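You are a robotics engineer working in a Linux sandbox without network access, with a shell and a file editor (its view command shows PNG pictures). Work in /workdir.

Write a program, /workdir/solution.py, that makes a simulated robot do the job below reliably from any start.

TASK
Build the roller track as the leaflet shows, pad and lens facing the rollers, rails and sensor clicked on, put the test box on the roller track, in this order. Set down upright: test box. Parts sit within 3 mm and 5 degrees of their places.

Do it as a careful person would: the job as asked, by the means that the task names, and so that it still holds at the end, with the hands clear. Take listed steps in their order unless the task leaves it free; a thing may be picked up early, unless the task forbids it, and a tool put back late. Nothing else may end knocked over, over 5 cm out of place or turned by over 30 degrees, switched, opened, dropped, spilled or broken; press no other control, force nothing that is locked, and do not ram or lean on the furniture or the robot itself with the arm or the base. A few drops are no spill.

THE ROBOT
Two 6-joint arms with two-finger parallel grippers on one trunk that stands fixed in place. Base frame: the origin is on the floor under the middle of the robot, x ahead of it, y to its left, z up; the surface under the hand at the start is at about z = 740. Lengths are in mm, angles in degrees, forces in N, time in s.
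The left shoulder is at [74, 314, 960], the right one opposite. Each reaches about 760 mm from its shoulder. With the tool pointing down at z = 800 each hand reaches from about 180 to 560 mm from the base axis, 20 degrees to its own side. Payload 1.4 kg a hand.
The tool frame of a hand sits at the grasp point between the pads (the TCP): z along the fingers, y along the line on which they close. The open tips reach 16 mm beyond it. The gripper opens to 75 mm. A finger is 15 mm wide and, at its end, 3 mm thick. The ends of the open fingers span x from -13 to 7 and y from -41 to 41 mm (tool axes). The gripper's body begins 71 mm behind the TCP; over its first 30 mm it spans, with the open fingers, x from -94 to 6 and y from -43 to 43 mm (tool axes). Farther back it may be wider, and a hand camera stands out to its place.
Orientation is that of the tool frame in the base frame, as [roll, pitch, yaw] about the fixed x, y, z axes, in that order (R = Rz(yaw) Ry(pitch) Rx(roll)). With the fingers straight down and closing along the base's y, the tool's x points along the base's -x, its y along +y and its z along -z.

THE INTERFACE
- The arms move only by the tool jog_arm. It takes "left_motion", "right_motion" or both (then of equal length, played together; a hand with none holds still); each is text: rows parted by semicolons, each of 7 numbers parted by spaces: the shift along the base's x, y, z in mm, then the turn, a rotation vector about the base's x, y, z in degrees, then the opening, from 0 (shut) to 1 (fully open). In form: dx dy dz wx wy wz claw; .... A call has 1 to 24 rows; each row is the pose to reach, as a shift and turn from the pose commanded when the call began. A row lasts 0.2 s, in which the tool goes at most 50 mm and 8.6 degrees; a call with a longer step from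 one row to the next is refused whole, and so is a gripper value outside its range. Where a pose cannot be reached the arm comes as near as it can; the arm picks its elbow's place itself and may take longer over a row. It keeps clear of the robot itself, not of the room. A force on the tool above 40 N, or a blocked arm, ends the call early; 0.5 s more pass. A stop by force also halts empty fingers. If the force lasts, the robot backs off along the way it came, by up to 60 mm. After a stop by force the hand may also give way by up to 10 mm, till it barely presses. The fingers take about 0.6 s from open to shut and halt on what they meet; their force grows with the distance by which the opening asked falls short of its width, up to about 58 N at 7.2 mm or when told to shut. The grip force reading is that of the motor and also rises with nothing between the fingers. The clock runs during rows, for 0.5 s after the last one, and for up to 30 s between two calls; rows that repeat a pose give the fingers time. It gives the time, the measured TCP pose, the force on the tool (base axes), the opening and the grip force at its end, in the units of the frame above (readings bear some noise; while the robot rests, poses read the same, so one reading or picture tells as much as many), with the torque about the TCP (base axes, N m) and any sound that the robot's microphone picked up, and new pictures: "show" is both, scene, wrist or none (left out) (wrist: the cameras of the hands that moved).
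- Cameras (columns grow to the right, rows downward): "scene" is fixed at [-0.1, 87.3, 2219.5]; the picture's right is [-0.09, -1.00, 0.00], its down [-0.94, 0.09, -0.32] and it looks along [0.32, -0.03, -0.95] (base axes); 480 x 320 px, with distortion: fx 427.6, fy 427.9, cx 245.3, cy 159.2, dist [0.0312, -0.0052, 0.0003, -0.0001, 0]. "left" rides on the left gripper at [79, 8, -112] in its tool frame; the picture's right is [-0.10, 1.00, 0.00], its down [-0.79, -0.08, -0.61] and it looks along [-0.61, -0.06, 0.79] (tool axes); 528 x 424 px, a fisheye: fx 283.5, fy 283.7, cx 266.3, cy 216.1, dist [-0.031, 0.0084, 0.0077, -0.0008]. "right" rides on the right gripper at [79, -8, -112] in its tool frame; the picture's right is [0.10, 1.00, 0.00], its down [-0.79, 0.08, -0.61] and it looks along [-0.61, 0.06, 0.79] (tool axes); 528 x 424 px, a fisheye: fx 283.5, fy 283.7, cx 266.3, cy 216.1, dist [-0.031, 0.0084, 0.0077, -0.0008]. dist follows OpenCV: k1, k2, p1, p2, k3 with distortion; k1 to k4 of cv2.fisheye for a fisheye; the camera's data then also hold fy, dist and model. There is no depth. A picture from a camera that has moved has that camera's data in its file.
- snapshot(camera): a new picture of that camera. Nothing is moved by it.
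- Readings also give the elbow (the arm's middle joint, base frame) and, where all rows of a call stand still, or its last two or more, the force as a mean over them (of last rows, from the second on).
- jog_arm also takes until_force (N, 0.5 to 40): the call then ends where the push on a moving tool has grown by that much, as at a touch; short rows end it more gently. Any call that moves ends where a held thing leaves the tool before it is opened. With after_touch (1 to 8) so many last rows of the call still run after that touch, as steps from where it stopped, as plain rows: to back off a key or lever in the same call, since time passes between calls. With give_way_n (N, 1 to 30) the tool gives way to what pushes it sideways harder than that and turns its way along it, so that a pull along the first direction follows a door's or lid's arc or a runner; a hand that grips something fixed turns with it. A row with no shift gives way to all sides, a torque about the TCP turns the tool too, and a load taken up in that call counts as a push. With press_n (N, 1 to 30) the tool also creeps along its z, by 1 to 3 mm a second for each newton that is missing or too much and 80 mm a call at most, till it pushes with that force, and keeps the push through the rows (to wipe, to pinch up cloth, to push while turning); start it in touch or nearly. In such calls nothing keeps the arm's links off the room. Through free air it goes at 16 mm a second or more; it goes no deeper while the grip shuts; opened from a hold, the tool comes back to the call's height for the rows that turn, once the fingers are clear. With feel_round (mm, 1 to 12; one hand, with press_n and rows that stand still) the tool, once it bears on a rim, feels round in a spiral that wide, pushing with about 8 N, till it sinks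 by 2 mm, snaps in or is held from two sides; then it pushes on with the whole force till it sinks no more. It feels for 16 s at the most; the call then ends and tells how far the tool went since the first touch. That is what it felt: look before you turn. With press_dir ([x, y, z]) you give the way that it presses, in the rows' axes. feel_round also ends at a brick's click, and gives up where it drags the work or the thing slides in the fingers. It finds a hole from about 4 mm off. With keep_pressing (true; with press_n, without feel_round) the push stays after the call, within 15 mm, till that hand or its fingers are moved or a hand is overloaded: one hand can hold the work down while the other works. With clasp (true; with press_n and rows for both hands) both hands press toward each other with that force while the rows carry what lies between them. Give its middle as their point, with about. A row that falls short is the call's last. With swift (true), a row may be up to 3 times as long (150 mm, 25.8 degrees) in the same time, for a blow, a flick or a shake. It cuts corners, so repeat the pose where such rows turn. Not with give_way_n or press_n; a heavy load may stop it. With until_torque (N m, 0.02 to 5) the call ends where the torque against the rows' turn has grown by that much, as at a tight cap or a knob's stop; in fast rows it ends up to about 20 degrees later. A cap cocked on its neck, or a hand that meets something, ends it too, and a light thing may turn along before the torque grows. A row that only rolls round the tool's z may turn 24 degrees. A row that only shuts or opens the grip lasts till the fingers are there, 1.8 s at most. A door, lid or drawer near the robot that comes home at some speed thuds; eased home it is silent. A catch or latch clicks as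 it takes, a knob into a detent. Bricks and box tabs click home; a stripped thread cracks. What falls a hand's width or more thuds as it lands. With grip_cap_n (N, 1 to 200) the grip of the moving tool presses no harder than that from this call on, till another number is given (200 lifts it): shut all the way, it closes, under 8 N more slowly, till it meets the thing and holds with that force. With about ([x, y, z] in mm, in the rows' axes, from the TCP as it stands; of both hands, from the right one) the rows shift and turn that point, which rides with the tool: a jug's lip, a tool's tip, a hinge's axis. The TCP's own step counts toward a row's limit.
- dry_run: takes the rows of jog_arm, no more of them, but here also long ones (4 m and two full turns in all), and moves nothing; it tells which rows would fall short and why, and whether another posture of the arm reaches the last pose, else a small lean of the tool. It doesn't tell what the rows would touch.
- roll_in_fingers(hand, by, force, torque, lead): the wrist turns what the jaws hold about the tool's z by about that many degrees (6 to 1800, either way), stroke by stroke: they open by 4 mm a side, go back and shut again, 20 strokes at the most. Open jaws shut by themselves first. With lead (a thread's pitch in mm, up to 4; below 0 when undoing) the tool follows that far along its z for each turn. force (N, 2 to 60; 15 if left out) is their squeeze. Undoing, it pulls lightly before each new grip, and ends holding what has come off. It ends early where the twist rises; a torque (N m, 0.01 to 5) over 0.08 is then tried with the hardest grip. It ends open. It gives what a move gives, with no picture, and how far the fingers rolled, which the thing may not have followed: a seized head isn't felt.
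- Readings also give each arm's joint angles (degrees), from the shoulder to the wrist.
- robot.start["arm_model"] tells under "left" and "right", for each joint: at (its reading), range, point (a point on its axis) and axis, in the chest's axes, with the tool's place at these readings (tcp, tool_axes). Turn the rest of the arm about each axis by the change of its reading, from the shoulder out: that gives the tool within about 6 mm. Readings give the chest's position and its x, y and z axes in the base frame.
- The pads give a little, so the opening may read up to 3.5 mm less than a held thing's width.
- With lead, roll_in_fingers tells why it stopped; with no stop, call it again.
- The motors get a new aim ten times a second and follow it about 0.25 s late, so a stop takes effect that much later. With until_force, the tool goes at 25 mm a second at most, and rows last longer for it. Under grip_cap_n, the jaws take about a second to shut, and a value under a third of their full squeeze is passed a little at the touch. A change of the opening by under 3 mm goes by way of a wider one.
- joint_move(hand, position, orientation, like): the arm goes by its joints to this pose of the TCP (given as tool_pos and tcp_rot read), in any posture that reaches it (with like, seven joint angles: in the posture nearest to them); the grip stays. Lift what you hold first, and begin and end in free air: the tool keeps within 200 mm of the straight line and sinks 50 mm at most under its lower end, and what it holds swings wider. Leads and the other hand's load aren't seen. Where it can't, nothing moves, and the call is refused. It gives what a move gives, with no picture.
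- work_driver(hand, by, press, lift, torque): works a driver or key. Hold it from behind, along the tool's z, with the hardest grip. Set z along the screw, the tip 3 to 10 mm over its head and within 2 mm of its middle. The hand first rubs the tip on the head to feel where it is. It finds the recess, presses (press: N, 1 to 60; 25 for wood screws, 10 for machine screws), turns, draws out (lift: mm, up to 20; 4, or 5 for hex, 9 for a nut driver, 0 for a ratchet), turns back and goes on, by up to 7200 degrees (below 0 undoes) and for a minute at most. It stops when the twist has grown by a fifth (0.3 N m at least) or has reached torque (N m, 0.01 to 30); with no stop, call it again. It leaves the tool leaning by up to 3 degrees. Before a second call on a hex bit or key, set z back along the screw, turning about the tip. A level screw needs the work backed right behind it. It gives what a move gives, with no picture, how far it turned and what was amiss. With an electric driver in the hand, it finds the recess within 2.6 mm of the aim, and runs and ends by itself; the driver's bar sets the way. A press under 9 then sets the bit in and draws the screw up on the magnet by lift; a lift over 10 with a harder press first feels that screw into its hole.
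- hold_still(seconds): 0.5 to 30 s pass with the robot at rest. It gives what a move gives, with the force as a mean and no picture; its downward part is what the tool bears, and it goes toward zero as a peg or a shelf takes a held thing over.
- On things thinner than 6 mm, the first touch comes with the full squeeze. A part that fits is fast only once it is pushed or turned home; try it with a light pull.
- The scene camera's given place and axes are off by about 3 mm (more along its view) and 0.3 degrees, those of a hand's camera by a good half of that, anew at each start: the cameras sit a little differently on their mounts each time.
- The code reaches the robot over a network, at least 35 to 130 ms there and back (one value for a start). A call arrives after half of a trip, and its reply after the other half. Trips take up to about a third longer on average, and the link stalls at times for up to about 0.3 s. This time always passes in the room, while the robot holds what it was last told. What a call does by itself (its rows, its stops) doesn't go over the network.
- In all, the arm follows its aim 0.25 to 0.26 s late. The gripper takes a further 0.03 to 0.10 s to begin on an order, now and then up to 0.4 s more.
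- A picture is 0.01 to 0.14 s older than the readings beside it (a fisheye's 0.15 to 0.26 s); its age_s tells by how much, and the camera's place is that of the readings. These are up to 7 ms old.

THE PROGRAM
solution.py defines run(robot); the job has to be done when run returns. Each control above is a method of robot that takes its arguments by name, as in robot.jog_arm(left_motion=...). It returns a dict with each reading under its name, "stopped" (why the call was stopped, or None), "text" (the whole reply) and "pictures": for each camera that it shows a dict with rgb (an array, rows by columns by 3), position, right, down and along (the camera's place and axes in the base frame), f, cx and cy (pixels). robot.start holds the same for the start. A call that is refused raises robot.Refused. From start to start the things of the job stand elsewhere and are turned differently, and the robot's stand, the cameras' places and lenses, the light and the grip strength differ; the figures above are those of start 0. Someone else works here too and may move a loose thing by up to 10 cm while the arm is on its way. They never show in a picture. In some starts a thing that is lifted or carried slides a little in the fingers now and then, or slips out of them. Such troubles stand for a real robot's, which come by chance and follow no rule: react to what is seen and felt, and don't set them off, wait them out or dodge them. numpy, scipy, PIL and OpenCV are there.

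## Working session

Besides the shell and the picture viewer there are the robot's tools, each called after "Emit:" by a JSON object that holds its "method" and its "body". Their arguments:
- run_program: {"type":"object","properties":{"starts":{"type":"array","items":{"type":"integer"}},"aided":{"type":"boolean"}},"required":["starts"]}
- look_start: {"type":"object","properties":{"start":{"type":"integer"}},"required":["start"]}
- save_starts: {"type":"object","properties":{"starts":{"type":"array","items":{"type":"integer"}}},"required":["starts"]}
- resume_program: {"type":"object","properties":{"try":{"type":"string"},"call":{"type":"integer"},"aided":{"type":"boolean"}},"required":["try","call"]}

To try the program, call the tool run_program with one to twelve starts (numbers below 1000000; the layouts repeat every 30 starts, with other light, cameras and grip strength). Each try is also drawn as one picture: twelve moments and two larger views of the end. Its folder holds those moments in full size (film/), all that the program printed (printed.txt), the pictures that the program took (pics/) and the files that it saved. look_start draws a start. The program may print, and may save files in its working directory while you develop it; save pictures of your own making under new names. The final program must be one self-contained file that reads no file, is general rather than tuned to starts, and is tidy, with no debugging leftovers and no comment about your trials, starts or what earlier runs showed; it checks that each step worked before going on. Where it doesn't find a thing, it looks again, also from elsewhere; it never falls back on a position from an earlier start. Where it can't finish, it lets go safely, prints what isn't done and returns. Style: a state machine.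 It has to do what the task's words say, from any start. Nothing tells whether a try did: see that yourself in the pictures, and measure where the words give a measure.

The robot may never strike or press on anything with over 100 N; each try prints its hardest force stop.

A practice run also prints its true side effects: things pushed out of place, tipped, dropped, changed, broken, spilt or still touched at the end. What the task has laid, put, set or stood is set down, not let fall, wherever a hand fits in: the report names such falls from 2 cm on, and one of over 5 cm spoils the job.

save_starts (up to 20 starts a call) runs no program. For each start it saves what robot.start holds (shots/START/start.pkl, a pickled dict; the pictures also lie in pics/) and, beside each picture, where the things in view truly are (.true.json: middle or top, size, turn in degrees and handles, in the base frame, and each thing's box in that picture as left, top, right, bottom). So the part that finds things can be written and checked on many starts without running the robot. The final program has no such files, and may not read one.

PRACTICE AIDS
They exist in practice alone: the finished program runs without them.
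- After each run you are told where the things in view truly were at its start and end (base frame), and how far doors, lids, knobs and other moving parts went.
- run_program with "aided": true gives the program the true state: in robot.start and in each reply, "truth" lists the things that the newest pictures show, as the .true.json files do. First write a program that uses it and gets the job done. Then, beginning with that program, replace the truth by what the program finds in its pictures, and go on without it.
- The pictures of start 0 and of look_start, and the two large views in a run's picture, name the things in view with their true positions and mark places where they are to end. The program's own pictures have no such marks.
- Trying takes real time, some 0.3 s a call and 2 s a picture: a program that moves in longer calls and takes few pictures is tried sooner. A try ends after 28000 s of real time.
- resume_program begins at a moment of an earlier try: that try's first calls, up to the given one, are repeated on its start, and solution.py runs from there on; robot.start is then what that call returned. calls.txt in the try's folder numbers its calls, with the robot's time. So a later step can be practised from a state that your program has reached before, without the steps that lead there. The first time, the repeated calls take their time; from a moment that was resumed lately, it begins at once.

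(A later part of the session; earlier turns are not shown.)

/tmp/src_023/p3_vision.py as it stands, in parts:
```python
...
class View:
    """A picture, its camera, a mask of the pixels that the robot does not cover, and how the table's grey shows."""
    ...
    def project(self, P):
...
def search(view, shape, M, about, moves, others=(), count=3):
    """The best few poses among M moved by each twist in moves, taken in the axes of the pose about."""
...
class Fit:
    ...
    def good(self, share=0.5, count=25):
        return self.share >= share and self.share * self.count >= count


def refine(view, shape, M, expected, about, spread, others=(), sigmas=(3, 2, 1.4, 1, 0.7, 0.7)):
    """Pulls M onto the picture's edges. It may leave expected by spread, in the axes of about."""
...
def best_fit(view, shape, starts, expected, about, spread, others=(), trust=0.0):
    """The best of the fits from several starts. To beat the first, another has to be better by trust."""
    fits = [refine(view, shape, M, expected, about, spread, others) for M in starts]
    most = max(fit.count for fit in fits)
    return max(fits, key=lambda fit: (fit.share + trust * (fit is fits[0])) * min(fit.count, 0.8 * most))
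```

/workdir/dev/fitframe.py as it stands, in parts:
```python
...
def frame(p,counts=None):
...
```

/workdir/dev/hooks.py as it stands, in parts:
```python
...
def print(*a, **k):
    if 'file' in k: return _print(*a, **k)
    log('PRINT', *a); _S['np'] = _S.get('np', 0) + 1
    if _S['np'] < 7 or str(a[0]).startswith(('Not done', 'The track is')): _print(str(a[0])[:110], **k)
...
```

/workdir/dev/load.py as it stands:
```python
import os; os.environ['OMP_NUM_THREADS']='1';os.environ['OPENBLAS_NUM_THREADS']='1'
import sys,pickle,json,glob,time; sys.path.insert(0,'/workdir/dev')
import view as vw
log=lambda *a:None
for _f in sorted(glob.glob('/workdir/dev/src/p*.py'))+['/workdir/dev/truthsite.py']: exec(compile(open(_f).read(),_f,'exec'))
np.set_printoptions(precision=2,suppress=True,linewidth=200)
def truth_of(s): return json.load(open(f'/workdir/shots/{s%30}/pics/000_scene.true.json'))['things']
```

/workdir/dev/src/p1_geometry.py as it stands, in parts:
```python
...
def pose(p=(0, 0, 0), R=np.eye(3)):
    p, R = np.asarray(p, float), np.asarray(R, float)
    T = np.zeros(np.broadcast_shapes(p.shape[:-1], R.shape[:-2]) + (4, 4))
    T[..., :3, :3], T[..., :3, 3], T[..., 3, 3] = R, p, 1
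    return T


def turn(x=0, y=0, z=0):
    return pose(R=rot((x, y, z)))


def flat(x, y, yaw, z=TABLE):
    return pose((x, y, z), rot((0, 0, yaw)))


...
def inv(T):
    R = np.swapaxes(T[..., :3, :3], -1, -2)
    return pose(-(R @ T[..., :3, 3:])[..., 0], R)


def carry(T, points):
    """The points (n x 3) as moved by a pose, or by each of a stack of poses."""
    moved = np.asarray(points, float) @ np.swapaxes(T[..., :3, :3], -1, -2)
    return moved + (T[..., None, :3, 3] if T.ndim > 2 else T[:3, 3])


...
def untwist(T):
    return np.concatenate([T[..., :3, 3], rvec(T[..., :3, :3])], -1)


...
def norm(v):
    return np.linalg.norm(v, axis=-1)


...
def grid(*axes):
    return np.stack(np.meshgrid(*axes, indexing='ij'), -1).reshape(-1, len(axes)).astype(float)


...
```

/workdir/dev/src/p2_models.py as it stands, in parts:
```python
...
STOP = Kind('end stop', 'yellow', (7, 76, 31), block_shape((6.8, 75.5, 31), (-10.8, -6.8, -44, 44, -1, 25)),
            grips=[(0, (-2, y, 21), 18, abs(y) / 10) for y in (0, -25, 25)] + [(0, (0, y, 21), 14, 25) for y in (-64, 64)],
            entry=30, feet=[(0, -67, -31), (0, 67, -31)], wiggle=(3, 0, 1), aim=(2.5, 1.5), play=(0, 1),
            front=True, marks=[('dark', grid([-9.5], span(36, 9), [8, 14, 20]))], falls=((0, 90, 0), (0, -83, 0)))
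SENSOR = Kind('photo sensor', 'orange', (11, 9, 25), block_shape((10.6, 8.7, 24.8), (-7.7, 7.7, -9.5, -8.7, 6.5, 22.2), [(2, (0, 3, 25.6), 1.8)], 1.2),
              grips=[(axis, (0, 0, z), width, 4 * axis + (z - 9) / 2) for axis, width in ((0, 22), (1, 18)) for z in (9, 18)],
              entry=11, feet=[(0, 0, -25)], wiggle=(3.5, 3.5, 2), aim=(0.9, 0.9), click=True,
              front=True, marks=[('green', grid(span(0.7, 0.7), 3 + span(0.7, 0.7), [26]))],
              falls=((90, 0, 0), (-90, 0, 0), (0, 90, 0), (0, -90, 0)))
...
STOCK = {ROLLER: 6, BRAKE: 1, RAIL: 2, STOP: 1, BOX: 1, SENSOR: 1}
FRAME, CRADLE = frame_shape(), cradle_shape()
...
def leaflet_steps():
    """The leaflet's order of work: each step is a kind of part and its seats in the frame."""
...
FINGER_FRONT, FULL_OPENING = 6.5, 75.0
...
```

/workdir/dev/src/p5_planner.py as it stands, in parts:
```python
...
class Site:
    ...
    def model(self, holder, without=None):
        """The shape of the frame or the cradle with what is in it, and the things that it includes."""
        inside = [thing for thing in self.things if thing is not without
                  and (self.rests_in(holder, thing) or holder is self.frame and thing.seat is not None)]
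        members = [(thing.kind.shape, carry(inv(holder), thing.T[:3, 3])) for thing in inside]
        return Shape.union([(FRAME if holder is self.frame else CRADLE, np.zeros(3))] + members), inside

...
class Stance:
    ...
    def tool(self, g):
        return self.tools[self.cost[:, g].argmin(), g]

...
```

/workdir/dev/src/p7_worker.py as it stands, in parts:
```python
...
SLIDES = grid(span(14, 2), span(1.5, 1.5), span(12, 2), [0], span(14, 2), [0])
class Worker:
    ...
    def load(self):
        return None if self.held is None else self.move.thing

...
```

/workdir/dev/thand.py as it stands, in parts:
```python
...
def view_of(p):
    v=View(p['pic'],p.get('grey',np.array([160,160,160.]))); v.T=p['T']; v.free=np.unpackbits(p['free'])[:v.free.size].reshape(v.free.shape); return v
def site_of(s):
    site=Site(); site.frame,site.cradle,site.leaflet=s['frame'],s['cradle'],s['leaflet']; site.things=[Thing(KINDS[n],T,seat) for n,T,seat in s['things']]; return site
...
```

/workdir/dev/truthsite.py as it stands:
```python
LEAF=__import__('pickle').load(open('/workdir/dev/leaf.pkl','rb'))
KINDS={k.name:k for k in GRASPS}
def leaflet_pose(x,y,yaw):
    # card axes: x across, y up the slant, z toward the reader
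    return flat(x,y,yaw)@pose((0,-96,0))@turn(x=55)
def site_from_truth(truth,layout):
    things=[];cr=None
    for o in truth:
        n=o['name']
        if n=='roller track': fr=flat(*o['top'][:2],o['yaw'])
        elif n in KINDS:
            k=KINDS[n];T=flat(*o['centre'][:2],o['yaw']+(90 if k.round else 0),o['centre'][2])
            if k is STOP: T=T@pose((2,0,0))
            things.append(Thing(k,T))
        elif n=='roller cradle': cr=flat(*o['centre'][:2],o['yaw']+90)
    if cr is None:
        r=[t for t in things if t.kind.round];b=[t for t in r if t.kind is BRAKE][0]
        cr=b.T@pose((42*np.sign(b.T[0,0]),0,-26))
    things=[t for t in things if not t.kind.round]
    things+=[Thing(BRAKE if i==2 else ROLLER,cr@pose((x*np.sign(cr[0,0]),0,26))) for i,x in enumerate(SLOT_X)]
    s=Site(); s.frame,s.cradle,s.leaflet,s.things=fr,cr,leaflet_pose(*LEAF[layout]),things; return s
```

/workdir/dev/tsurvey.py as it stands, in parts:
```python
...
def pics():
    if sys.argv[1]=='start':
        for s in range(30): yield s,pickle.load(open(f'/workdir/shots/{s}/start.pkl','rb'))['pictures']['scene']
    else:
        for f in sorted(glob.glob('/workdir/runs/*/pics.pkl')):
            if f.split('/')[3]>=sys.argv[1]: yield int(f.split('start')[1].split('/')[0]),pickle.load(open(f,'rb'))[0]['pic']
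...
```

```bash
cd /workdir/dev; cat > q.py <<'E'
from load import *
r=sys.argv[1]; n,st=r.split('_'); name=sys.argv[2]; kind={k.name:k for k in STOCK}[name]
P=pickle.load(open(f'/workdir/runs/{n}_start{st}/pics.pkl','rb'))
for i,p in enumerate(P):
    if 'state' not in p or 'T0' not in p: continue
    s=p['state']; th=[t for t in s['things'] if t[0]==name and t[2] is not None]
    if not th and i!=int(sys.argv[3]): continue
    seat=dict(leaflet_steps())[kind][0]; T=s['frame']@seat
    v=View(p['pic'],p['grey']); v.T=p['T']; v.free=np.unpackbits(p['free'])[:v.free.size].reshape(v.free.shape)
    kinds={k.name:k for k in STOCK}
    others=[(kinds[t[0]].shape,inv(v.T)@t[1]) for t in s['things'] if t[0]!=name]+[(FRAME,inv(v.T)@s['frame'])]
    e=inv(v.T)@T; out=[]
    for dy in (-5,0,5):
        f=refine(v,kind.shape,e@pose((0,dy,0)),e,e,(1,30,1,.5,.5,.5),others); out.append('%.1f %.2f/%d'%(untwist(inv(e)@f.M)[1],f.share,f.count))
    print(i,p['step'],p['cam'],carry(inv(T),v.T[:3,3]),out)
E
python3 q.py 025_122 'end stop' 89; S=1.5 python3 pp.py 025_122:88 025_122:89
```

```text
89 verify right [   1.31 -154.1    90.22] ['-1.8 0.85/129', '-1.7 0.85/129', '-1.7 0.85/129']
90 approach right [ 180.22 -109.36  146.01] ['-8.8 0.81/234', '0.5 0.66/242', '3.0 0.69/226']
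91 grasp right [ 180.09 -108.39  110.97] ['-5.1 0.79/185', '-0.2 0.77/192', '1.8 0.77/195']
93 verify right [ 71.05 -91.35 143.87] ['-4.0 0.81/175', '-4.1 0.81/175', '4.2 0.63/145']
94 approach left [-133.94 -210.03   73.65] ['-2.8 0.70/289', '-2.8 0.70/289', '8.7 0.59/272']
95 grasp left [-127.81 -207.93   33.92] ['-2.2 0.85/236', '-2.2 0.85/236', '11.4 0.76/240']
96 bring left [-102.4   -42.    100.89] ['-4.3 0.68/108', '-4.3 0.68/108', '10.9 0.45/131']
97 align left [-102.25  -38.09   72.67] ['-4.3 0.67/93', '-4.3 0.67/93', '11.8 0.42/117']
98 align left [-103.19  -36.69   72.  ] ['-4.1 0.67/90', '-4.1 0.67/90', '7.1 0.41/103']
99 find_post left [-104.19  -37.31   59.57] ['-4.3 0.67/88', '-4.3 0.67/88', '12.1 0.41/111']
100 verify left [-105.9   -39.61  133.85] ['-5.1 0.78/61', '-5.1 0.78/61', '11.4 0.41/89']
101 approach left [  20.31 -120.41   93.26] ['-5.0 0.00/0', '0.0 0.00/0', '5.0 0.00/0']
102 grasp left [  27.9  -113.03   72.86] ['-5.0 0.00/0', '0.0 0.00/0', '5.0 0.00/0']
103 grasp left [  23.77 -112.     66.65] ['-5.0 0.00/0', '0.0 0.00/0', '5.0 0.00/0']
104 bring left [-297.21    7.78  116.99] ['0.4 0.02/234', '0.4 0.02/234', '7.5 0.03/238']
105 align left [-297.19    6.45   67.58] ['5.6 0.01/234', '5.6 0.01/235', '5.6 0.01/235']
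106 align left [-298.09    6.58   65.91] ['6.1 0.01/234', '6.1 0.01/234', '6.1 0.01/234']
107 align left [-298.44    6.9    66.49] ['6.3 0.01/236', '6.3 0.01/236', '6.3 0.01/236']
108 align left [-297.96    8.62   69.09] ['-0.0 0.00/245', '8.6 0.01/247', '8.6 0.01/247']
109 align left [-297.79    7.63   65.21] ['7.3 0.01/234', '7.3 0.01/234', '7.3 0.01/234']
110 push_home left [-296.49    7.94   58.5 ] ['-0.3 0.01/223', '-0.3 0.01/223', '-0.3 0.01/223']
111 verify left [-294.45   12.22  136.31] ['-3.6 0.84/75', '-3.6 0.84/75', '-3.6 0.84/75']
```

View /tmp/a.png

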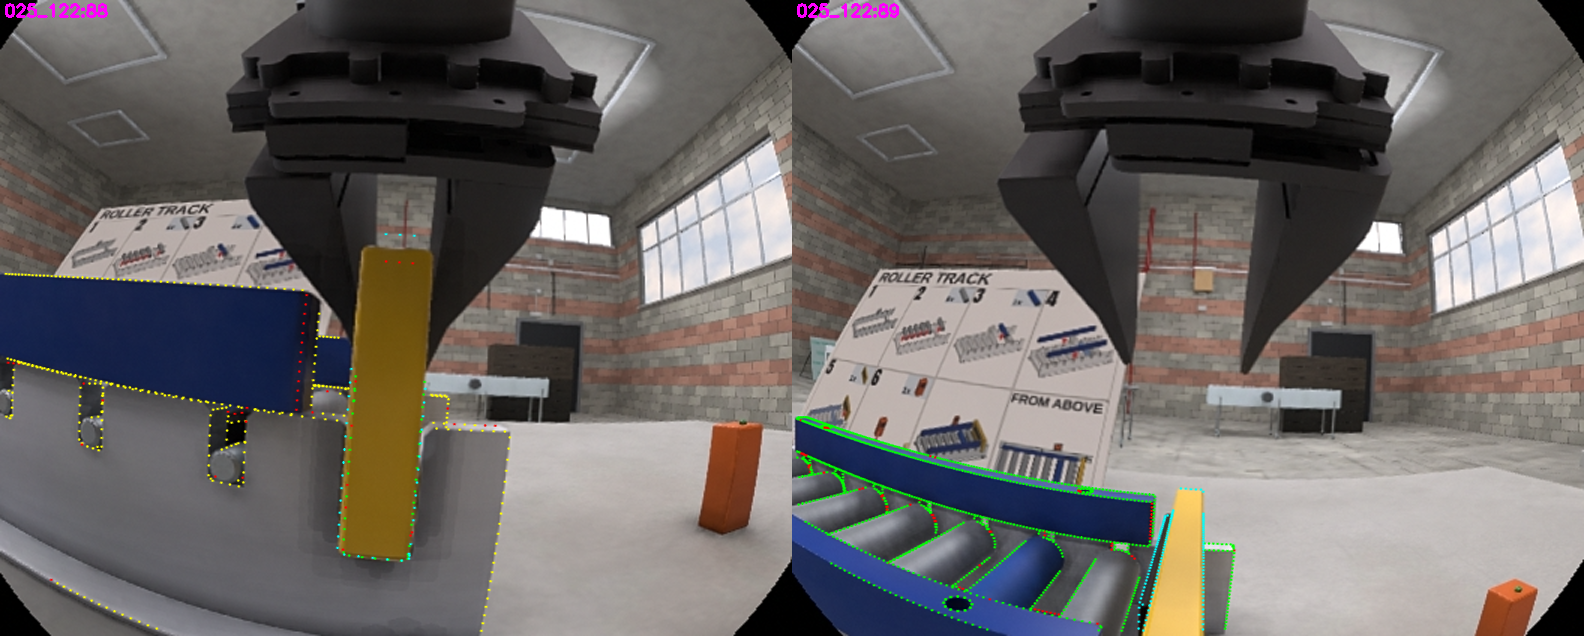

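```bash
cd /workdir/dev; cat thand.py; echo ------; cat tfeet.py; cat truthsite.py; ls ../runs | awk -F_ '{print $1}' | uniq -c; df -h /workdir | tail -1
```

```text
from load import *
def view_of(p):
    v=View(p['pic'],p.get('grey',np.array([160,160,160.]))); v.T=p['T']; v.free=np.unpackbits(p['free'])[:v.free.size].reshape(v.free.shape); return v
def site_of(s):
    site=Site(); site.frame,site.cradle,site.leaflet=s['frame'],s['cradle'],s['leaflet']; site.things=[Thing(KINDS[n],T,seat) for n,T,seat in s['things']]; return site
if __name__=='__main__':
  name=sys.argv[1]
  for r in sys.argv[2:]:
    n,st=r.split('_'); P=pickle.load(open(f'/workdir/runs/{n}_start{st}/pics.pkl','rb')); first=None
    fr=[o for o in truth_of(int(st)) if o['name']=='roller track'][0]; F=flat(*fr['top'][:2],-90)
    for i,p in enumerate(P):
        s=p.get('state')
        if not s or s['held'] is None: first=None; continue
        if name not in s['things'][s['target']][0] or 'T0' not in p: continue
        k=KINDS[s['things'][s['target']][0]]; site=site_of(s); th=site.things[s['target']]
        if first is None: first=s['held']; held={}; cnt=0; print(r,i,'grasp z',inv(first)[:3,2],'y',inv(first)[:3,1])
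        cnt+=1
        if cnt>4: continue
        v=view_of(p); about=inv(p['mount']); tool=F@inv(s['frame'])@p['T']@about
        c=[np.array(o['centre']) for o in p['truth'] if o['name']==k.name]
        if not c: continue
        c=min(c,key=lambda c:norm(c-(tool@first)[:3,3]))
        others=[(site.model(site.frame,th)[0],inv(v.T)@site.frame)]
        err=lambda H:((tool@H)[:3,3]-c)@F[:3,:3]
        out=[err(first)]
        for j,sp in enumerate([(1,1,1,.5,.8,.5),(5,1.5,5,.5,5,.5)]):
            f=refine(v,k.shape,about@held.get(j,first),about@first,about,sp,others); held[j]=p['mount']@f.M
            out+=['|',err(held[j]),'%.1f %.2f'%(untwist(held[j]@inv(first))[4],f.share)]
        np.set_printoptions(precision=1,sign=' '); print('  ',i,*out)
------
# tfeet.py RUN_START from to : true offset of the target from its place, and the believed one (frame axes)
from load import *
r=sys.argv[1]; n,st=r.split('_'); P=pickle.load(open(f'/workdir/runs/{n}_start{st}/pics.pkl','rb'))
fr=[o for o in truth_of(int(st)%30) if o['name']=='roller track'][0]; F=flat(*fr['top'][:2],-90)
np.set_printoptions(precision=1,sign=' ')
for i in range(int(sys.argv[2]),int(sys.argv[3])+1):
    p=P[i]; s=p.get('state')
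    if not s or s['target'] is None: continue
    name=s['things'][s['target']][0]; G=F@inv(s['frame']); place=G@s['place']; tool=G@p['T']@inv(p['mount'])
    ref=tool@s['held'] if s['held'] is not None else G@s['things'][s['target']][1]
    o=min((o for o in p['truth'] if o['name']==name),key=lambda o:norm(o['centre']-ref[:3,3]),default=None)
    if o is None: print(i,'unseen'); continue
    c=np.array(o['centre'])
    print(i,p['step'],'true off',(c-place[:3,3])@F[:3,:3],'true in tool',carry(inv(tool),c),'held before',s['held'][:3,3] if s['held'] is not None else None,{k:v for k,v in o.items() if k in('turn','tilt','turn_deg')})
LEAF=__import__('pickle').load(open('/workdir/dev/leaf.pkl','rb'))
KINDS={k.name:k for k in GRASPS}
def leaflet_pose(x,y,yaw):
    # card axes: x across, y up the slant, z toward the reader
    return flat(x,y,yaw)@pose((0,-96,0))@turn(x=55)
def site_from_truth(truth,layout):
    things=[];cr=None
    for o in truth:
        n=o['name']
        if n=='roller track': fr=flat(*o['top'][:2],o['yaw'])
        elif n in KINDS:
            k=KINDS[n];T=flat(*o['centre'][:2],o['yaw']+(90 if k.round else 0),o['centre'][2])
            if k is STOP: T=T@pose((2,0,0))
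            things.append(Thing(k,T))
        elif n=='roller cradle': cr=flat(*o['centre'][:2],o['yaw']+90)
    if cr is None:
        r=[t for t in things if t.kind.round];b=[t for t in r if t.kind is BRAKE][0]
        cr=b.T@pose((42*np.sign(b.T[0,0]),0,-26))
    things=[t for t in things if not t.kind.round]
    things+=[Thing(BRAKE if i==2 else ROLLER,cr@pose((x*np.sign(cr[0,0]),0,26))) for i,x in enumerate(SLOT_X)]
    s=Site(); s.frame,s.cradle,s.leaflet,s.things=fr,cr,leaflet_pose(*LEAF[layout]),things; return s
      1 003
      1 004
      1 005
      1 006
      2 007
      1 008
      1 009
      3 010
      6 011
      6 012
      6 013
      8 014
      1 015
      1 016
     12 017
     12 018
     12 019
      6 020
      1 021
      7 022
     12 023
      1 024
     12 025
/dev/vda        252G   11G   71G  13% /
```

```bash
cd /workdir/dev; cat > tfront.py <<'E'
from thand import *
def unmask(v,kind,held,mount,margin=5):
    P=carry(held,grid(*(np.linspace(-h,h,int(h/3)+2) for h in kind.half))); P=P[P[:,0]>FINGER_FRONT+3]
    v=copy.copy(v); v.free=v.free.copy()
    if len(P)>3:
        hull=cv2.convexHull(np.rint(np.clip(v.project(carry(inv(mount),P)),-2000,2000)).astype(np.int32))
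        cv2.fillConvexPoly(v.free,hull,1); cv2.polylines(v.free,[hull],True,1,2*margin+1)
    return v
def est(view,kind,held,gripped,mount,others,wide):
    about=inv(mount); expected=about@gripped
    firm = best_fit(view, kind.shape, [about @ held], expected, about, (1.3, 1, 1.3, 0.5, 0.8, 0.5), others)
    starts = [firm.M] + search(view, kind.shape, expected, about, SLIDES, others, 2 if wide else 1)
    slid = best_fit(view, kind.shape, starts, expected, about, (5, 1.5, 5, 0.5, 5, 0.5), others)
    better = slid.share > firm.share + 0.08 + 8 / (firm.count + 1)
    fit = slid if better and (slid.count > 0.7 * firm.count or not firm.good(0.45, 15)) else firm
    if fit.good(0.45,15):
        held=mount@fit.M; gripped=held if fit is slid else gripped
    return held,gripped,fit,fit is slid,slid
name=sys.argv[1]; np.set_printoptions(precision=1,sign=' ')
E=[]
for d in sorted(sum((glob.glob(f'/workdir/runs/{n}_start*') for n in sys.argv[2:]),[])):
    st=int(d.split('start')[1]); P=pickle.load(open(d+'/pics.pkl','rb')); first=None
    fr=[o for o in truth_of(st) if o['name']=='roller track'][0]; F=flat(*fr['top'][:2],-90)
    for i,p in enumerate(P):
        s=p.get('state')
        if not s or s['held'] is None: first=None; continue
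        if name not in s['things'][s['target']][0] or 'T0' not in p or not p.get('truth') or norm(s['place'][:2,3]-s['frame'][:2,3])>200: continue
        k=KINDS[s['things'][s['target']][0]]; site=site_of(s); th=site.things[s['target']]
        if first is None: first=s['held']; H=[(first,first)]*2; cnt=0
        cnt+=1
        if cnt>2: continue
        v=view_of(p); about=inv(p['mount']); tool=F@inv(s['frame'])@p['T']@about
        c=[np.array(o['centre']) for o in p['truth'] if o['name']==k.name]
        if not c: continue
        c=min(c,key=lambda c:norm(c-(tool@first)[:3,3]))
        others=[(site.model(site.frame,th)[0],inv(v.T)@site.frame)]
        err=lambda H:((tool@H@pose((-2*(k is STOP),0,0)))[:3,3]-c)@F[:3,:3]
        out=[err(first)]; e=[]
        for j in (0,1):
            h,g,f,sl,slid=est(unmask(v,k,H[j][0],p['mount']) if j else v,k,*H[j],p['mount'],others,cnt==1); H[j]=(h,g)
            out+=['|',err(h),'%.2f/%d%s'%(f.share,f.count,'S' if sl else ' ')]; e.append(err(h))
        out+=['slid',err(p['mount']@slid.M),'%.2f'%slid.share]
        if cnt==2:
            E.append(e+[err(p['mount']@slid.M)])
            if norm(e[0])>2 or norm(e[1])>2: print(d[-14:],i,'lean',round(np.degrees(np.arccos(-tool[2,2]))),*out)
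E=np.array(E); print(len(E),'rms',np.sqrt((E**2).mean(0)).round(2).tolist(),'med',np.median(np.abs(E),0).round(2).tolist())
E
(python3 tfront.py 'end stop' 017 018 019 020 022 > /tmp/o1 &  python3 tfront.py 'photo sensor' 017 018 019 020 022 > /tmp/o2; wait); cat /tmp/o1 /tmp/o2
```

```text
ns/017_start36 77 lean 14 [-0.3 -0.9 -3. ] | [-0.2 -0.3 -2.1] 0.80/160  | [-0.2 -0.3 -2. ] 0.79/182  slid [-0.1 -0.4 -1.6] 0.78
ns/017_start39 71 lean 1 [ 0.   0.8 -2.9] | [-0.1  1.4 -2.1] 0.76/136  | [ 0.   1.3 -1.8] 0.77/163  slid [ 0.2  1.4  0.2] 0.80
ns/017_start40 95 lean 14 [ 0.4  0.5  5.9] | [ 1.   2.   5.7] 0.70/148  | [ 1.   2.2  5.6] 0.69/177  slid [ 0.2  0.9  0.2] 0.75
ns/017_start40 124 lean 22 [ 0.2  3.  -1.6] | [ 0.1  2.7 -1.3] 0.81/104  | [ 0.2  2.6 -1.2] 0.80/123  slid [ 0.2  2.4 -1. ] 0.80
ns/017_start41 75 lean 7 [ 0.1 -2.4  3.5] | [ 0.3 -2.3  1.8] 0.75/116  | [ 0.3 -2.3  1.7] 0.76/129  slid [ 0.2 -1.  -0.2] 0.82
ns/018_start35 83 lean 7 [-0.4  2.7 -1.6] | [-0.7  1.7 -1.8] 0.70/122  | [-0.7  1.6 -1.7] 0.71/137  slid [-0.5  0.9  0.3] 0.77
ns/018_start45 99 lean 7 [-0.1 -1.4  3.5] | [-0.1 -1.4  2.5] 0.75/123  | [-0.1 -1.3  2.5] 0.76/139  slid [-0.2 -0.3  1. ] 0.79
ns/019_start57 75 lean 0 [-0.1 -2.9 -2.2] | [-0.7 -3.3 -1.6] 0.71/102  | [-0.7 -3.3 -1.4] 0.72/116  slid [-0.3 -0.6  0.8] 0.80
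ns/019_start62 77 lean 59 [ 0.1  1.6  3. ] | [ 0.7  0.2  2.1] 0.75/45  | [ 0.7  1.   1.8] 0.71/64  slid [ 0.8  0.9  1. ] 0.75
34 rms [[0.49, 1.11, 1.54], [0.49, 1.12, 1.46], [0.45, 0.77, 0.82]] med [[0.33, 0.47, 0.93], [0.35, 0.53, 0.81], [0.3, 0.48, 0.67]]
ns/017_start36 85 lean 26 [-0.7 -2.6  0.2] | [-0.3 -2.4  0.2] 0.81/138  | [-0.2 -2.5  0.2] 0.81/151  slid [-0.2 -2.6  0.1] 0.81
ns/017_start39 77 lean 19 [ 0.1  4.6 -2. ] | [ 0.3  2.6 -2.1] 0.74/160  | [ 0.3  2.3 -1.9] 0.71/193  slid [ 0.4  0.1  0. ] 0.74
ns/017_start40 144 lean 41 [-0.2 -2.2  0.8] | [-0.2 -2.4 -0.3] 0.80/139  | [-0.2 -2.5 -0.3] 0.78/151  slid [-0.2 -2.7 -0.4] 0.79
ns/018_start42 82 lean 36 [ 0.6  5.2  0.7] | [-0.1  0.4 -0.4] 0.81/166  | [-0.2  2.6 -1.4] 0.80/194  slid [-0.2  1.5 -1. ] 0.81
ns/018_start55 90 lean 45 [ 0.1 -2.   2.4] | [-0.  -2.1 -0.1] 0.79/147  | [-0.  -2.3 -0.1] 0.79/176  slid [-0.  -2.5 -0.7] 0.81
ns/019_start57 88 lean 19 [ 0.1  0.3  5.1] | [-0.2 -0.1  4.4] 0.65/46  | [-0.2 -0.   4.1] 0.65/59  slid [ 0.9  0.2 -1. ] 0.80
ns/019_start63 81 lean 15 [-1.4 -0.3 -2.1] | [-1.4 -0.1 -2.1] 0.85/109  | [-1.2 -0.1 -1.9] 0.80/150  slid [-0.5 -0.1 -1.1] 0.82
29 rms [[0.45, 1.12, 1.11], [0.43, 1.24, 1.07], [0.38, 1.43, 0.57]] med [[0.27, 0.64, 0.38], [0.25, 0.72, 0.39], [0.29, 0.99, 0.44]]
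```

```bash
cd /workdir/dev; cat > tfront.py <<'E'
from thand import *
def unmask(v,kind,held,mount,margin=5):
    P=carry(held,grid(*(np.linspace(-h,h,int(h/3)+2) for h in kind.half))); P=P[P[:,0]>FINGER_FRONT+3]
    v=copy.copy(v); v.free=v.free.copy()
    if len(P)>3:
        hull=cv2.convexHull(np.rint(np.clip(v.project(carry(inv(mount),P)),-2000,2000)).astype(np.int32))
        cv2.fillConvexPoly(v.free,hull,1); cv2.polylines(v.free,[hull],True,1,2*margin+1)
    return v
def est(view,kind,held,gripped,mount,others,wide,sp,a,b):
    about=inv(mount); expected=about@gripped
    firm = best_fit(view, kind.shape, [about @ held], expected, about, sp, others)
    starts = [firm.M] + search(view, kind.shape, expected, about, SLIDES, others, 2 if wide else 1)
    slid = best_fit(view, kind.shape, starts, expected, about, (5, 1.5, 5, 0.5, 5, 0.5), others)
    better = slid.share > firm.share + a + b / (firm.count + 1)
    fit = slid if better and (slid.count > 0.7 * firm.count or not firm.good(0.45, 15)) else firm
    if fit.good(0.45,15):
        held=mount@fit.M; gripped=held if fit is slid else gripped
    return held,gripped
A=(1.3, 1, 1.3, 0.5, 0.8, 0.5);B=(2.2,1,2.2,.5,2,.5)
V=[(0,A,.08,8),(0,A,.03,3),(0,B,.08,8),(0,B,.04,4),(1,B,.04,4),(0,(4,1,4,.5,4,.5),.08,8)]
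name=sys.argv[1]; np.set_printoptions(precision=1,sign=' ')
E=[]
for d in sorted(sum((glob.glob(f'/workdir/runs/{n}_start*') for n in sys.argv[2:]),[])):
    st=int(d.split('start')[1]); P=pickle.load(open(d+'/pics.pkl','rb')); first=None
    fr=[o for o in truth_of(st) if o['name']=='roller track'][0]; F=flat(*fr['top'][:2],-90)
    for i,p in enumerate(P):
        s=p.get('state')
        if not s or s['held'] is None: first=None; continue
        if name not in s['things'][s['target']][0] or 'T0' not in p or not p.get('truth') or norm(s['place'][:2,3]-s['frame'][:2,3])>200: continue
        k=KINDS[s['things'][s['target']][0]]; site=site_of(s); th=site.things[s['target']]
        if first is None: first=s['held']; H=[(first,first)]*len(V); cnt=0
        cnt+=1
        if cnt>3: continue
        v=view_of(p); about=inv(p['mount']); tool=F@inv(s['frame'])@p['T']@about
        c=[np.array(o['centre']) for o in p['truth'] if o['name']==k.name]
        if not c: continue
        c=min(c,key=lambda c:norm(c-(tool@first)[:3,3]))
        others=[(site.model(site.frame,th)[0],inv(v.T)@site.frame)]
        err=lambda H:((tool@H@pose((-2*(k is STOP),0,0)))[:3,3]-c)@F[:3,:3]
        for j,(u,*par) in enumerate(V):
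            H[j]=est(unmask(v,k,H[j][0],p['mount']) if u else v,k,*H[j],p['mount'],others,cnt==1,*par)
        if cnt>=2: E.append([err(h) for h,g in H])
E=np.array(E); pickle.dump(E,open('/tmp/E_'+name[:5]+'.pkl','wb')); print(name,len(E))
E=E[norm(E).min(1)<10]
np.set_printoptions(precision=2)
for j in range(len(V)): print('  ',V[j],'rms',np.sqrt((E[:,j]**2).mean(0)),'mean',E[:,j].mean(0),'p95',np.percentile(np.abs(E[:,j]),95,axis=0),'max',np.abs(E[:,j]).max(0))
E
((python3 tfront.py 'end stop' 017 018 019 020 022;python3 tfront.py 'guide rail' 018 019 020 ) > /tmp/o1 &  (python3 tfront.py 'photo sensor' 017 018 019 020 022; python3 tfront.py 'test box' 018 019 020 022; python3 tfront.py 'roller' 020 ) > /tmp/o2; wait); cat /tmp/o1 /tmp/o2
```

```text
end stop 68
   (0, (1.3, 1, 1.3, 0.5, 0.8, 0.5), 0.08, 8) rms [ 0.45  1.11  1.43] mean [ 0.02  0.09 -0.12] p95 [ 0.8   2.52  2.37] max [ 1.02  3.46  5.67]
   (0, (1.3, 1, 1.3, 0.5, 0.8, 0.5), 0.03, 3) rms [ 0.4   0.82  0.99] mean [ 0.03  0.2  -0.17] p95 [ 0.77  1.34  2.02] max [ 0.81  3.46  2.52]
   (0, (2.2, 1, 2.2, 0.5, 2, 0.5), 0.08, 8) rms [ 0.44  0.93  1.54] mean [ 0.07  0.03  0.27] p95 [ 0.8   1.98  3.53] max [ 0.94  3.4   5.6 ]
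   (0, (2.2, 1, 2.2, 0.5, 2, 0.5), 0.04, 4) rms [ 0.45  0.95  1.22] mean [ 0.05  0.05  0.11] p95 [ 0.8   1.98  2.04] max [ 0.94  3.4   4.75]
   (1, (2.2, 1, 2.2, 0.5, 2, 0.5), 0.04, 4) rms [ 0.44  0.91  1.11] mean [ 0.08  0.06  0.35] p95 [ 0.8   1.99  1.99] max [ 0.94  3.31  4.67]
   (0, (4, 1, 4, 0.5, 4, 0.5), 0.08, 8) rms [ 0.45  0.9   1.16] mean [ 0.07  0.08  0.26] p95 [ 0.83  2.25  2.09] max [ 0.98  3.3   4.59]
guide rail 94
   (0, (1.3, 1, 1.3, 0.5, 0.8, 0.5), 0.08, 8) rms [ 0.89  0.64  1.91] mean [-0.06  0.11 -1.44] p95 [ 2.01  1.27  3.31] max [ 2.33  2.74  3.86]
   (0, (1.3, 1, 1.3, 0.5, 0.8, 0.5), 0.03, 3) rms [ 0.96  0.65  1.99] mean [-0.05  0.12 -1.51] p95 [ 2.1   1.27  3.37] max [ 2.33  2.74  3.86]
   (0, (2.2, 1, 2.2, 0.5, 2, 0.5), 0.08, 8) rms [ 0.96  0.63  1.97] mean [-0.04  0.09 -1.5 ] p95 [ 2.17  1.2   3.24] max [ 3.23  2.63  3.5 ]
   (0, (2.2, 1, 2.2, 0.5, 2, 0.5), 0.04, 4) rms [ 0.96  0.63  1.97] mean [-0.04  0.09 -1.5 ] p95 [ 2.17  1.2   3.24] max [ 3.23  2.63  3.5 ]
   (1, (2.2, 1, 2.2, 0.5, 2, 0.5), 0.04, 4) rms [ 0.94  0.65  2.19] mean [-0.05  0.08 -1.26] p95 [ 2.11  1.28  3.19] max [ 2.74  2.83  8.16]
   (0, (4, 1, 4, 0.5, 4, 0.5), 0.08, 8) rms [ 1.    0.62  2.06] mean [-0.05  0.08 -1.53] p95 [ 2.18  1.22  3.29] max [ 3.24  2.55  3.77]
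photo sensor 58
   (0, (1.3, 1, 1.3, 0.5, 0.8, 0.5), 0.08, 8) rms [ 0.52  1.16  1.11] mean [-0.06 -0.35  0.05] p95 [ 1.02  2.4   2.13] max [ 1.56  2.6   4.35]
   (0, (1.3, 1, 1.3, 0.5, 0.8, 0.5), 0.03, 3) rms [ 0.71  1.15  0.95] mean [-0.14 -0.3  -0.  ] p95 [ 1.5  2.4  2.1] max [ 3.13  2.6   3.63]
   (0, (2.2, 1, 2.2, 0.5, 2, 0.5), 0.08, 8) rms [ 0.48  1.13  0.89] mean [-0.05 -0.34 -0.05] p95 [ 0.94  2.18  2.  ] max [ 1.49  2.5   2.77]
   (0, (2.2, 1, 2.2, 0.5, 2, 0.5), 0.04, 4) rms [ 0.48  1.08  0.87] mean [-0.04 -0.39 -0.03] p95 [ 0.94  2.06  2.  ] max [ 1.49  2.5   2.77]
   (1, (2.2, 1, 2.2, 0.5, 2, 0.5), 0.04, 4) rms [ 0.46  1.22  0.79] mean [-0.01 -0.58  0.04] p95 [ 0.89  2.45  1.61] max [ 1.5   2.9   2.69]
   (0, (4, 1, 4, 0.5, 4, 0.5), 0.08, 8) rms [ 0.45  1.13  0.68] mean [-0.01 -0.39 -0.17] p95 [ 0.86  2.04  1.26] max [ 1.49  2.6   2.34]
test box 42
   (0, (1.3, 1, 1.3, 0.5, 0.8, 0.5), 0.08, 8) rms [ 1.6   0.73  1.8 ] mean [-0.7  -0.23 -1.63] p95 [ 3.93  1.46  2.85] max [ 4.92  1.75  3.37]
   (0, (1.3, 1, 1.3, 0.5, 0.8, 0.5), 0.03, 3) rms [ 1.6   0.73  1.8 ] mean [-0.7  -0.23 -1.63] p95 [ 3.93  1.46  2.85] max [ 4.92  1.75  3.37]
   (0, (2.2, 1, 2.2, 0.5, 2, 0.5), 0.08, 8) rms [ 1.62  0.74  1.87] mean [-0.75 -0.23 -1.49] p95 [ 4.03  1.45  3.11] max [ 4.84  1.73  3.3 ]
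   (0, (2.2, 1, 2.2, 0.5, 2, 0.5), 0.04, 4) rms [ 1.61  0.74  1.84] mean [-0.73 -0.23 -1.55] p95 [ 4.03  1.45  3.11] max [ 4.84  1.73  3.3 ]
   (1, (2.2, 1, 2.2, 0.5, 2, 0.5), 0.04, 4) rms [ 1.59  0.73  1.8 ] mean [-0.74 -0.22 -1.61] p95 [ 4.07  1.45  3.02] max [ 4.79  1.74  3.42]
   (0, (4, 1, 4, 0.5, 4, 0.5), 0.08, 8) rms [ 1.63  0.73  1.89] mean [-0.75 -0.23 -1.49] p95 [ 4.07  1.45  3.24] max [ 4.8   1.73  3.55]
roller 14
   (0, (1.3, 1, 1.3, 0.5, 0.8, 0.5), 0.08, 8) rms [ 0.35  0.21  0.48] mean [-0.27  0.07 -0.35] p95 [ 0.59  0.34  0.93] max [ 0.64  0.38  1.08]
   (0, (1.3, 1, 1.3, 0.5, 0.8, 0.5), 0.03, 3) rms [ 0.35  0.21  0.48] mean [-0.27  0.07 -0.35] p95 [ 0.59  0.34  0.93] max [ 0.64  0.38  1.08]
   (0, (2.2, 1, 2.2, 0.5, 2, 0.5), 0.08, 8) rms [ 0.34  0.25  0.58] mean [-0.25  0.15 -0.46] p95 [ 0.57  0.44  1.03] max [ 0.63  0.49  1.14]
   (0, (2.2, 1, 2.2, 0.5, 2, 0.5), 0.04, 4) rms [ 0.34  0.25  0.58] mean [-0.25  0.15 -0.46] p95 [ 0.57  0.44  1.03] max [ 0.63  0.49  1.14]
   (1, (2.2, 1, 2.2, 0.5, 2, 0.5), 0.04, 4) rms [ 0.33  0.25  0.58] mean [-0.23  0.15 -0.48] p95 [ 0.55  0.44  1.03] max [ 0.61  0.49  1.15]
   (0, (4, 1, 4, 0.5, 4, 0.5), 0.08, 8) rms [ 0.34  0.28  0.64] mean [-0.25  0.18 -0.51] p95 [ 0.57  0.48  1.08] max [ 0.63  0.57  1.16]
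```

```bash
cd /workdir/dev; cat > tend.py <<'E'
# tend.py RUN... : last seen true pose of each part relative to its seat (aided runs)
from load import *
for d in sorted(sum((glob.glob(f'/workdir/runs/{n}_start*') for n in sys.argv[1:]),[])):
    st=int(d.split('start')[1]); P=pickle.load(open(d+'/pics.pkl','rb'))
    fr=[o for o in truth_of(st) if o['name']=='roller track'][0]; X,Y=fr['top'][:2]
    out=[]
    for name,ref in (('end stop',(X,Y-159,799)),('photo sensor',(X+100,Y-63,823)),('test box',(X,Y,831))):
        o=[o for p in P if p.get('truth') for o in p['truth'] if o['name']==name]
        if o: out.append('%s %s %d'%(name[-4:],np.round(np.array(o[-1]['centre'])-ref).astype(int),(o[-1]['yaw']+180)%180-90))
    print(d[-14:],*out,sep=' | ')
E
python3 tend.py 017 018 019 020 022
```

```text
ns/017_start31 | stop [1 0 0] 0 | nsor [0 0 0] 0 |  box [0 0 0] 0
ns/017_start32 | stop [ 199 -154  -28] -29 | nsor [-107 -257  -58] 7 |  box [-139 -312  -56] -14
ns/017_start35 | stop [ -72 -185  -28] -11 | nsor [  77 -226  -58] 33 |  box [  -1 -244  -56] -54
ns/017_start36 | stop [0 0 0] 0 | nsor [0 0 0] 1 |  box [2 0 0] 0
ns/017_start37 | stop [0 0 0] 0 | nsor [0 0 0] 0 |  box [2 1 0] 0
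ns/017_start39 | stop [-1  0  0] 0 | nsor [0 0 0] 0 |  box [0 2 0] 0
ns/017_start40 | stop [ 2 -1  0] 0 | nsor [0 0 0] 1 |  box [-1  2  0] 0
ns/017_start41 | stop [ 2 -1  0] 0 | nsor [0 0 0] -2 |  box [0 0 0] 0
ns/017_start42 | stop [-180 -197  -28] 54 | nsor [116 -86 -58] 48 |  box [  11 -375  -56] -70
ns/017_start43 | stop [1 0 0] 0 | nsor [0 0 0] 1 |  box [ 2 -1  0] 0
ns/017_start44 | stop [0 0 0] 0 | nsor [0 0 0] 0 |  box [-1  0  0] 0
ns/017_start47 | stop [2 0 0] 0 | nsor [0 0 0] 0 |  box [-1  0  0] 0
ns/018_start32 | stop [-2 -1  0] 0 | nsor [0 0 0] 0 |  box [2 2 0] 0
ns/018_start35 | stop [-1  0  0] 0 | nsor [0 0 0] 0 |  box [-1  1  0] 0
ns/018_start42 | stop [0 0 0] 0 | nsor [0 0 0] -3 |  box [-2  0  0] 0
ns/018_start45 | stop [ 1 -1  0] 0 | nsor [0 0 0] 0 |  box [0 2 0] 0
ns/018_start46 | stop [-1  0  0] 0 | nsor [ 40  16 -58] 58 |  box [ -21 -229  -56] -74
ns/018_start48 | stop [ 1 -1  0] 0 | nsor [0 0 0] 0 |  box [0 1 0] 0
ns/018_start49 | stop [-1 -1  0] 0 | nsor [0 0 0] 0 |  box [-1  0  0] 0
ns/018_start51 | stop [0 0 0] 0 | nsor [0 0 0] 0 |  box [1 2 0] 0
ns/018_start53 | stop [0 0 0] 0 | nsor [0 0 0] 0 |  box [ 0 -1  0] 0
ns/018_start55 | stop [-1  0  0] 0 | nsor [0 0 0] 0 |  box [ 1 -2  0] 0
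ns/018_start56 | stop [1 0 0] 0 | nsor [0 0 0] 0 |  box [0 1 0] 1
ns/018_start59 | stop [  47 -102  -28] 86 | nsor [-296 -197  -58] -24 |  box [ -91 -264  -56] -67
ns/019_start57 | stop [-1  0  0] 0 | nsor [0 0 0] 0 |  box [ 0 -2  0] 1
ns/019_start58 | stop [0 0 0] 0 | nsor [0 0 0] -1 |  box [ 2 -1  0] 0
ns/019_start62 | stop [-1  0  0] 0 | nsor [0 0 0] 1 |  box [0 3 0] 0
ns/019_start63 | stop [0 0 0] 0 | nsor [0 0 0] 1 |  box [ 0 -1  0] 0
ns/019_start64 | stop [0 0 0] 0 | nsor [0 0 0] -1 |  box [-1 -1  0] 0
ns/019_start68 | stop [ 1 -1  0] 0 | nsor [0 0 0] 0 |  box [-1  0  0] 0
ns/019_start70 | stop [ -67 -127  -51] -79 | nsor [ 45  -9 -58] 85 |  box [ -32 -475  -56] 73
ns/019_start76 | stop [1 0 0] 0 | nsor [0 0 0] 1 |  box [ 0 -1  0] 0
ns/019_start79 | stop [0 0 0] 0 | nsor [0 0 0] 0 |  box [ 1 -1  0] 0
ns/019_start82 | stop [1 0 0] 0 | nsor [0 0 0] 0 |  box [ 0 -2  0] 0
ns/019_start84 | stop [2 0 0] 0 | nsor [0 0 0] 0 |  box [0 0 0] 0
ns/019_start89 | stop [  47 -102  -28] 86 | nsor [-296 -197  -58] -24 |  box [ -91 -264  -56] -67
020_start30044 | stop [ 114 -142  -28] -2 | nsor [  39 -142  -58] -81 |  box [ -95 -315  -56] -21
020_start30070 | stop [-208  314  -28] -90 | nsor [ 45  -9 -58] 85 |  box [ -32 -475  -56] 73
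020_start30098 | stop [-154 -164  -28] 78 | nsor [   1 -147  -58] 51 |  box [ -42 -463  -56] 44
020_start30134 | stop [ 114 -142  -28] -2 | nsor [  39 -142  -58] -81 |  box [-135 -297  -56] -21
020_start30199 | stop [-191  559  -28] -89 | nsor [-251 -316  -58] 72 |  box [-149 -260  -56] -68
ns/020_start89 | stop [  47 -102  -28] 86 | nsor [-296 -197  -58] -24 |  box [ -91 -264  -56] -67
022_start30044 | stop [ 114 -142  -28] -2 | nsor [  39 -142  -58] -81 |  box [ -95 -315  -56] -21
022_start30098 | stop [-154 -164  -28] 78 | nsor [ 57 106 -58] -60 |  box [ -42 -463  -56] 44
022_start30139 | stop [-24 -98 -28] 67 | nsor [-251 -316  -58] 72 |  box [-202  444  -56] 1
022_start30153 | stop [ 154 -102  -28] 26 | nsor [-227 -317  -58] -33 |  box [-140 -255  -56] 73
022_start30231 | stop [-105 -251  -28] -81 | nsor [-297 -289  -58] 0 |  box [  31 -344  -56] -32
022_start30240 | stop [  32 -277  -28] 2 | nsor [ -74 -163  -58] -24 |  box [-203  200  -56] 1
ns/022_start89 | stop [  47 -102  -28] 86 | nsor [-296 -197  -58] -24 |  box [ -91 -264  -56] -67
```

```bash
cd /workdir; cat > solution.py <<'E'
def run(robot):
    def say(tag):
        r=robot.snapshot(camera='right')
        o=[o for o in r['truth'] if o['name']=='photo sensor']
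        print(tag,o and {k:v for k,v in o[0].items() if k in('centre','yaw','tilt')})
    def go(a,claw=0):
        r=robot.jog_arm(right_motion=';'.join(f'0 0 0 0 0 {a*k/4} {claw}' for k in (1,2,3,4,4)))
        print('  ',r['right_tcp_rot'],r['right_wrist_torque'],[l for l in r['text'].split('\n') if 'heard' in l])
    say('start')
    for a in (4,4,4,-12,-4,-4,-4):
        go(a); say(a)
    go(0,0.6); say('open')
    robot.hold_still(seconds=3); say('later')
E
```

```text
(no output)
```

Emit:
{"method": "resume_program", "body": {"try": "025_start120", "call": 328, "aided": true}}

```text
start 120: the program ran to its end; ended at 510 s after 19 calls; force stops 0; side effects: track rail is still touched; picture: runs/026_start120/film.png
truly, at the start (base frame, mm): track roller middle [408.0, 396.0, 766.0], turned 180.0 degrees; track roller middle [450.0, 396.0, 766.0], turned 180.0 degrees; track roller middle [534.0, 396.0, 766.0], turned 180.0 degrees; track roller middle [576.0, 396.0, 766.0], turned 180.0 degrees; track roller middle [618.0, 396.0, 766.0], turned 180.0 degrees; brake roller middle [492.0, 396.0, 766.0], turned 180.0 degrees; track roller middle [660.0, 396.0, 766.0], turned 180.0 degrees; end stop middle [537.0, -377.0, 771.0], turned -88.0 degrees; guide rail middle [301.0, -61.0, 753.0], turned -100.0 degrees; guide rail middle [378.0, -21.0, 753.0], turned -85.0 degrees; photo sensor middle [531.0, -167.0, 765.0], turned -114.0 degrees; test box middle [373.0, -326.0, 775.0], turned -161.0 degrees; roller track top [505.0, 59.0, 796.0], turned -90.0 degrees; roller cradle middle [533.0, 396.0, 754.0], turned -90.0 degrees
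truly, at the end (base frame, mm): track roller middle [504.0, -67.0, 784.0], turned -90.0 degrees; track roller middle [504.0, 17.0, 784.0], turned -90.0 degrees; track roller middle [504.0, 59.0, 784.0], turned 90.0 degrees; track roller middle [505.0, 101.0, 784.0], turned 90.0 degrees; track roller middle [505.0, 143.0, 784.0], turned 90.0 degrees; brake roller middle [503.0, -25.0, 784.0], turned 90.0 degrees; track roller middle [506.0, 185.0, 784.0], turned -90.0 degrees; end stop middle [505.0, -100.0, 799.0], turned -90.0 degrees; guide rail middle [572.0, 59.0, 811.0], turned -90.0 degrees; guide rail middle [438.0, 59.0, 811.0], turned -90.0 degrees; photo sensor middle [605.0, -4.0, 823.0], turned -89.0 degrees; test box middle [373.0, -326.0, 775.0], turned -161.0 degrees; roller track top [505.0, 59.0, 796.0], turned -90.0 degrees; leaflet middle [721.0, -4.0, 873.0], turned -86.0 degrees; roller cradle middle [535.0, 396.0, 754.0], turned -90.0 degrees
start {'centre': [605.0, -4.0, 823.0], 'yaw': -89.0, 'tilt': 0}
   [176.2, 48.1, 175.5] [-0.15, 0.16, -0.56] []
4 {'centre': [605.0, -4.0, 823.0], 'yaw': -89.0, 'tilt': 0}
   [175.5, 48.5, 176.9] [-0.11, -0.01, -1.08] []
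4 {'centre': [605.0, -4.0, 823.0], 'yaw': -89.0, 'tilt': 0}
   [175.2, 48.7, 178.8] [-0.26, 0.08, -1.54] []
4 {'centre': [605.0, -4.0, 823.0], 'yaw': -89.0, 'tilt': 0}
   [176.4, 47.3, 177.2] [0.08, -0.07, 0.56] []
-12 {'centre': [605.0, -4.0, 823.0], 'yaw': -89.0, 'tilt': 0}
   [176.5, 46.6, 174.9] [0.1, -0.14, 0.83] []
-4 {'centre': [605.0, -4.0, 823.0], 'yaw': -89.0, 'tilt': 0}
   [176.8, 46.0, 172.4] [0.23, -0.13, 1.33] []
-4 {'centre': [605.0, -4.0, 823.0], 'yaw': -89.0, 'tilt': 0}
   [176.7, 45.2, 169.8] [0.28, 0.26, 1.71] []
-4 {'centre': [605.0, -4.0, 823.0], 'yaw': -89.0, 'tilt': 0}
   [176.0, 43.8, 163.7] [-0.1, 0.11, 0.12] []
open {'centre': [605.0, -4.0, 823.0], 'yaw': -89.0, 'tilt': 0}
later {'centre': [605.0, -4.0, 823.0], 'yaw': -89.0, 'tilt': 0}
```

```bash
cd /workdir/dev; cat > q.py <<'E'
from thand import *
for r in sys.argv[1:]:
  n,st=r.split('_'); P=pickle.load(open(f'/workdir/runs/{n}_start{st}/pics.pkl','rb')); print(r)
  for i,p in enumerate(P):
    s=p.get('state')
    if not s or s['target'] is None or s['things'][s['target']][0]!='photo sensor' or 'T0' not in p or s['place'][2,3]<800 or p['step'] in ('approach','grasp'): continue
    v=view_of(p); site=site_of(s); th=site.things[s['target']]; tool=p['T']@inv(p['mount'])
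    T=tool@s['held'] if s['held'] is not None else th.T
    e=inv(v.T)@T; others=[(site.model(site.frame,th)[0],inv(v.T)@site.frame)]
    f=best_fit(v,SENSOR.shape,[e@turn(z=a) for a in (-5,0,5)],e,e,(3,3,3,3,3,10),others)
    seat=site.frame@pose((63,100,83))
    tr=[(o['yaw']+90,o['tilt']) for o in p['truth'] or [] if o['name']=='photo sensor']
    print(' ',i,p['step'],'open %.1f'%p['opening'],untwist(inv(seat)@T)[3:],untwist(inv(seat)@v.T@f.M),'%.2f'%f.share,tr)
E
python3 q.py 025_120 018_42 017_41; S=3 C='(150,130,380,400)' python3 pp.py 025_120:79 025_120:80:raw
```

```text
025_120
  77 bring open 21.0 [-0.77 -0.66 -0.07] [ 3.09 -1.48 44.49 -1.77 -1.68 -2.01] 0.75 []
  78 align open 21.0 [ 0.27 -0.12 -0.02] [ 0.59 -1.43 15.78 -0.76 -1.14  0.94] 0.72 []
  79 align open 20.9 [ 0.16 -0.05 -0.13] [ 1.03 -2.75 16.59 -1.18 -0.97 -1.79] 0.76 []
  80 find_post open 20.9 [1.17 0.19 0.17] [ 0.26 -0.64  4.58 -0.5  -1.06 -1.01] 0.68 []
  81 verify open 42.0 [0. 0. 0.] [ 0.01 -0.51  0.38 -0.62 -0.83  3.55] 0.83 []
018_42
  81 bring open 21.0 [-0.29 -0.77 -0.88] [ 4.71 -5.84 41.54 -6.73 -0.64 -2.53] 0.75 [(-5.0, 1)]
  82 align open 21.0 [0.51 0.7  0.41] [-0.84  2.09 16.25 -0.39  1.15 -1.47] 0.83 [(-4.0, 2)]
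  83 align open 21.0 [-0.3   0.18  0.11] [ 0.8  -0.57 15.35 -1.36  0.31 -1.47] 0.83 [(-4.0, 2)]
  84 align open 21.0 [-0.32 -0.03  0.13] [ 0.4  -0.39 15.53 -1.3   0.24 -1.5 ] 0.83 [(-4.0, 2)]
  85 find_post open 21.0 [0.72 0.18 0.22] [-0.11  0.23  1.61  0.18  0.05 -1.07] 0.84 [(-3.0, 1)]
  86 verify open 42.1 [ 0.  0. -0.] [ 0.17  0.74 -0.42 -1.37 -0.98 -1.79] 0.83 [(-3.0, 0)]
017_41
  83 bring open 21.0 [-1.43 -0.93 -0.1 ] [ 1.73 -6.09 34.2  -0.16 -0.19 -1.68] 0.82 [(-2.0, 1)]
  84 align open 21.2 [0.06 0.11 0.24] [-0.45 -3.24 17.46 -0.04  0.56 -1.24] 0.82 [(-2.0, 1)]
  85 feel_seat open 21.2 [ 0.65  0.09 -0.09] [ 0.2  -0.31  0.16  0.39 -0.14 -1.17] 0.79 [(-2.0, 0)]
  86 verify open 42.1 [ 0.  0. -0.] [ 0.37 -0.51  0.09 -0.66 -0.36 -1.01] 0.84 [(-2.0, 0)]
```

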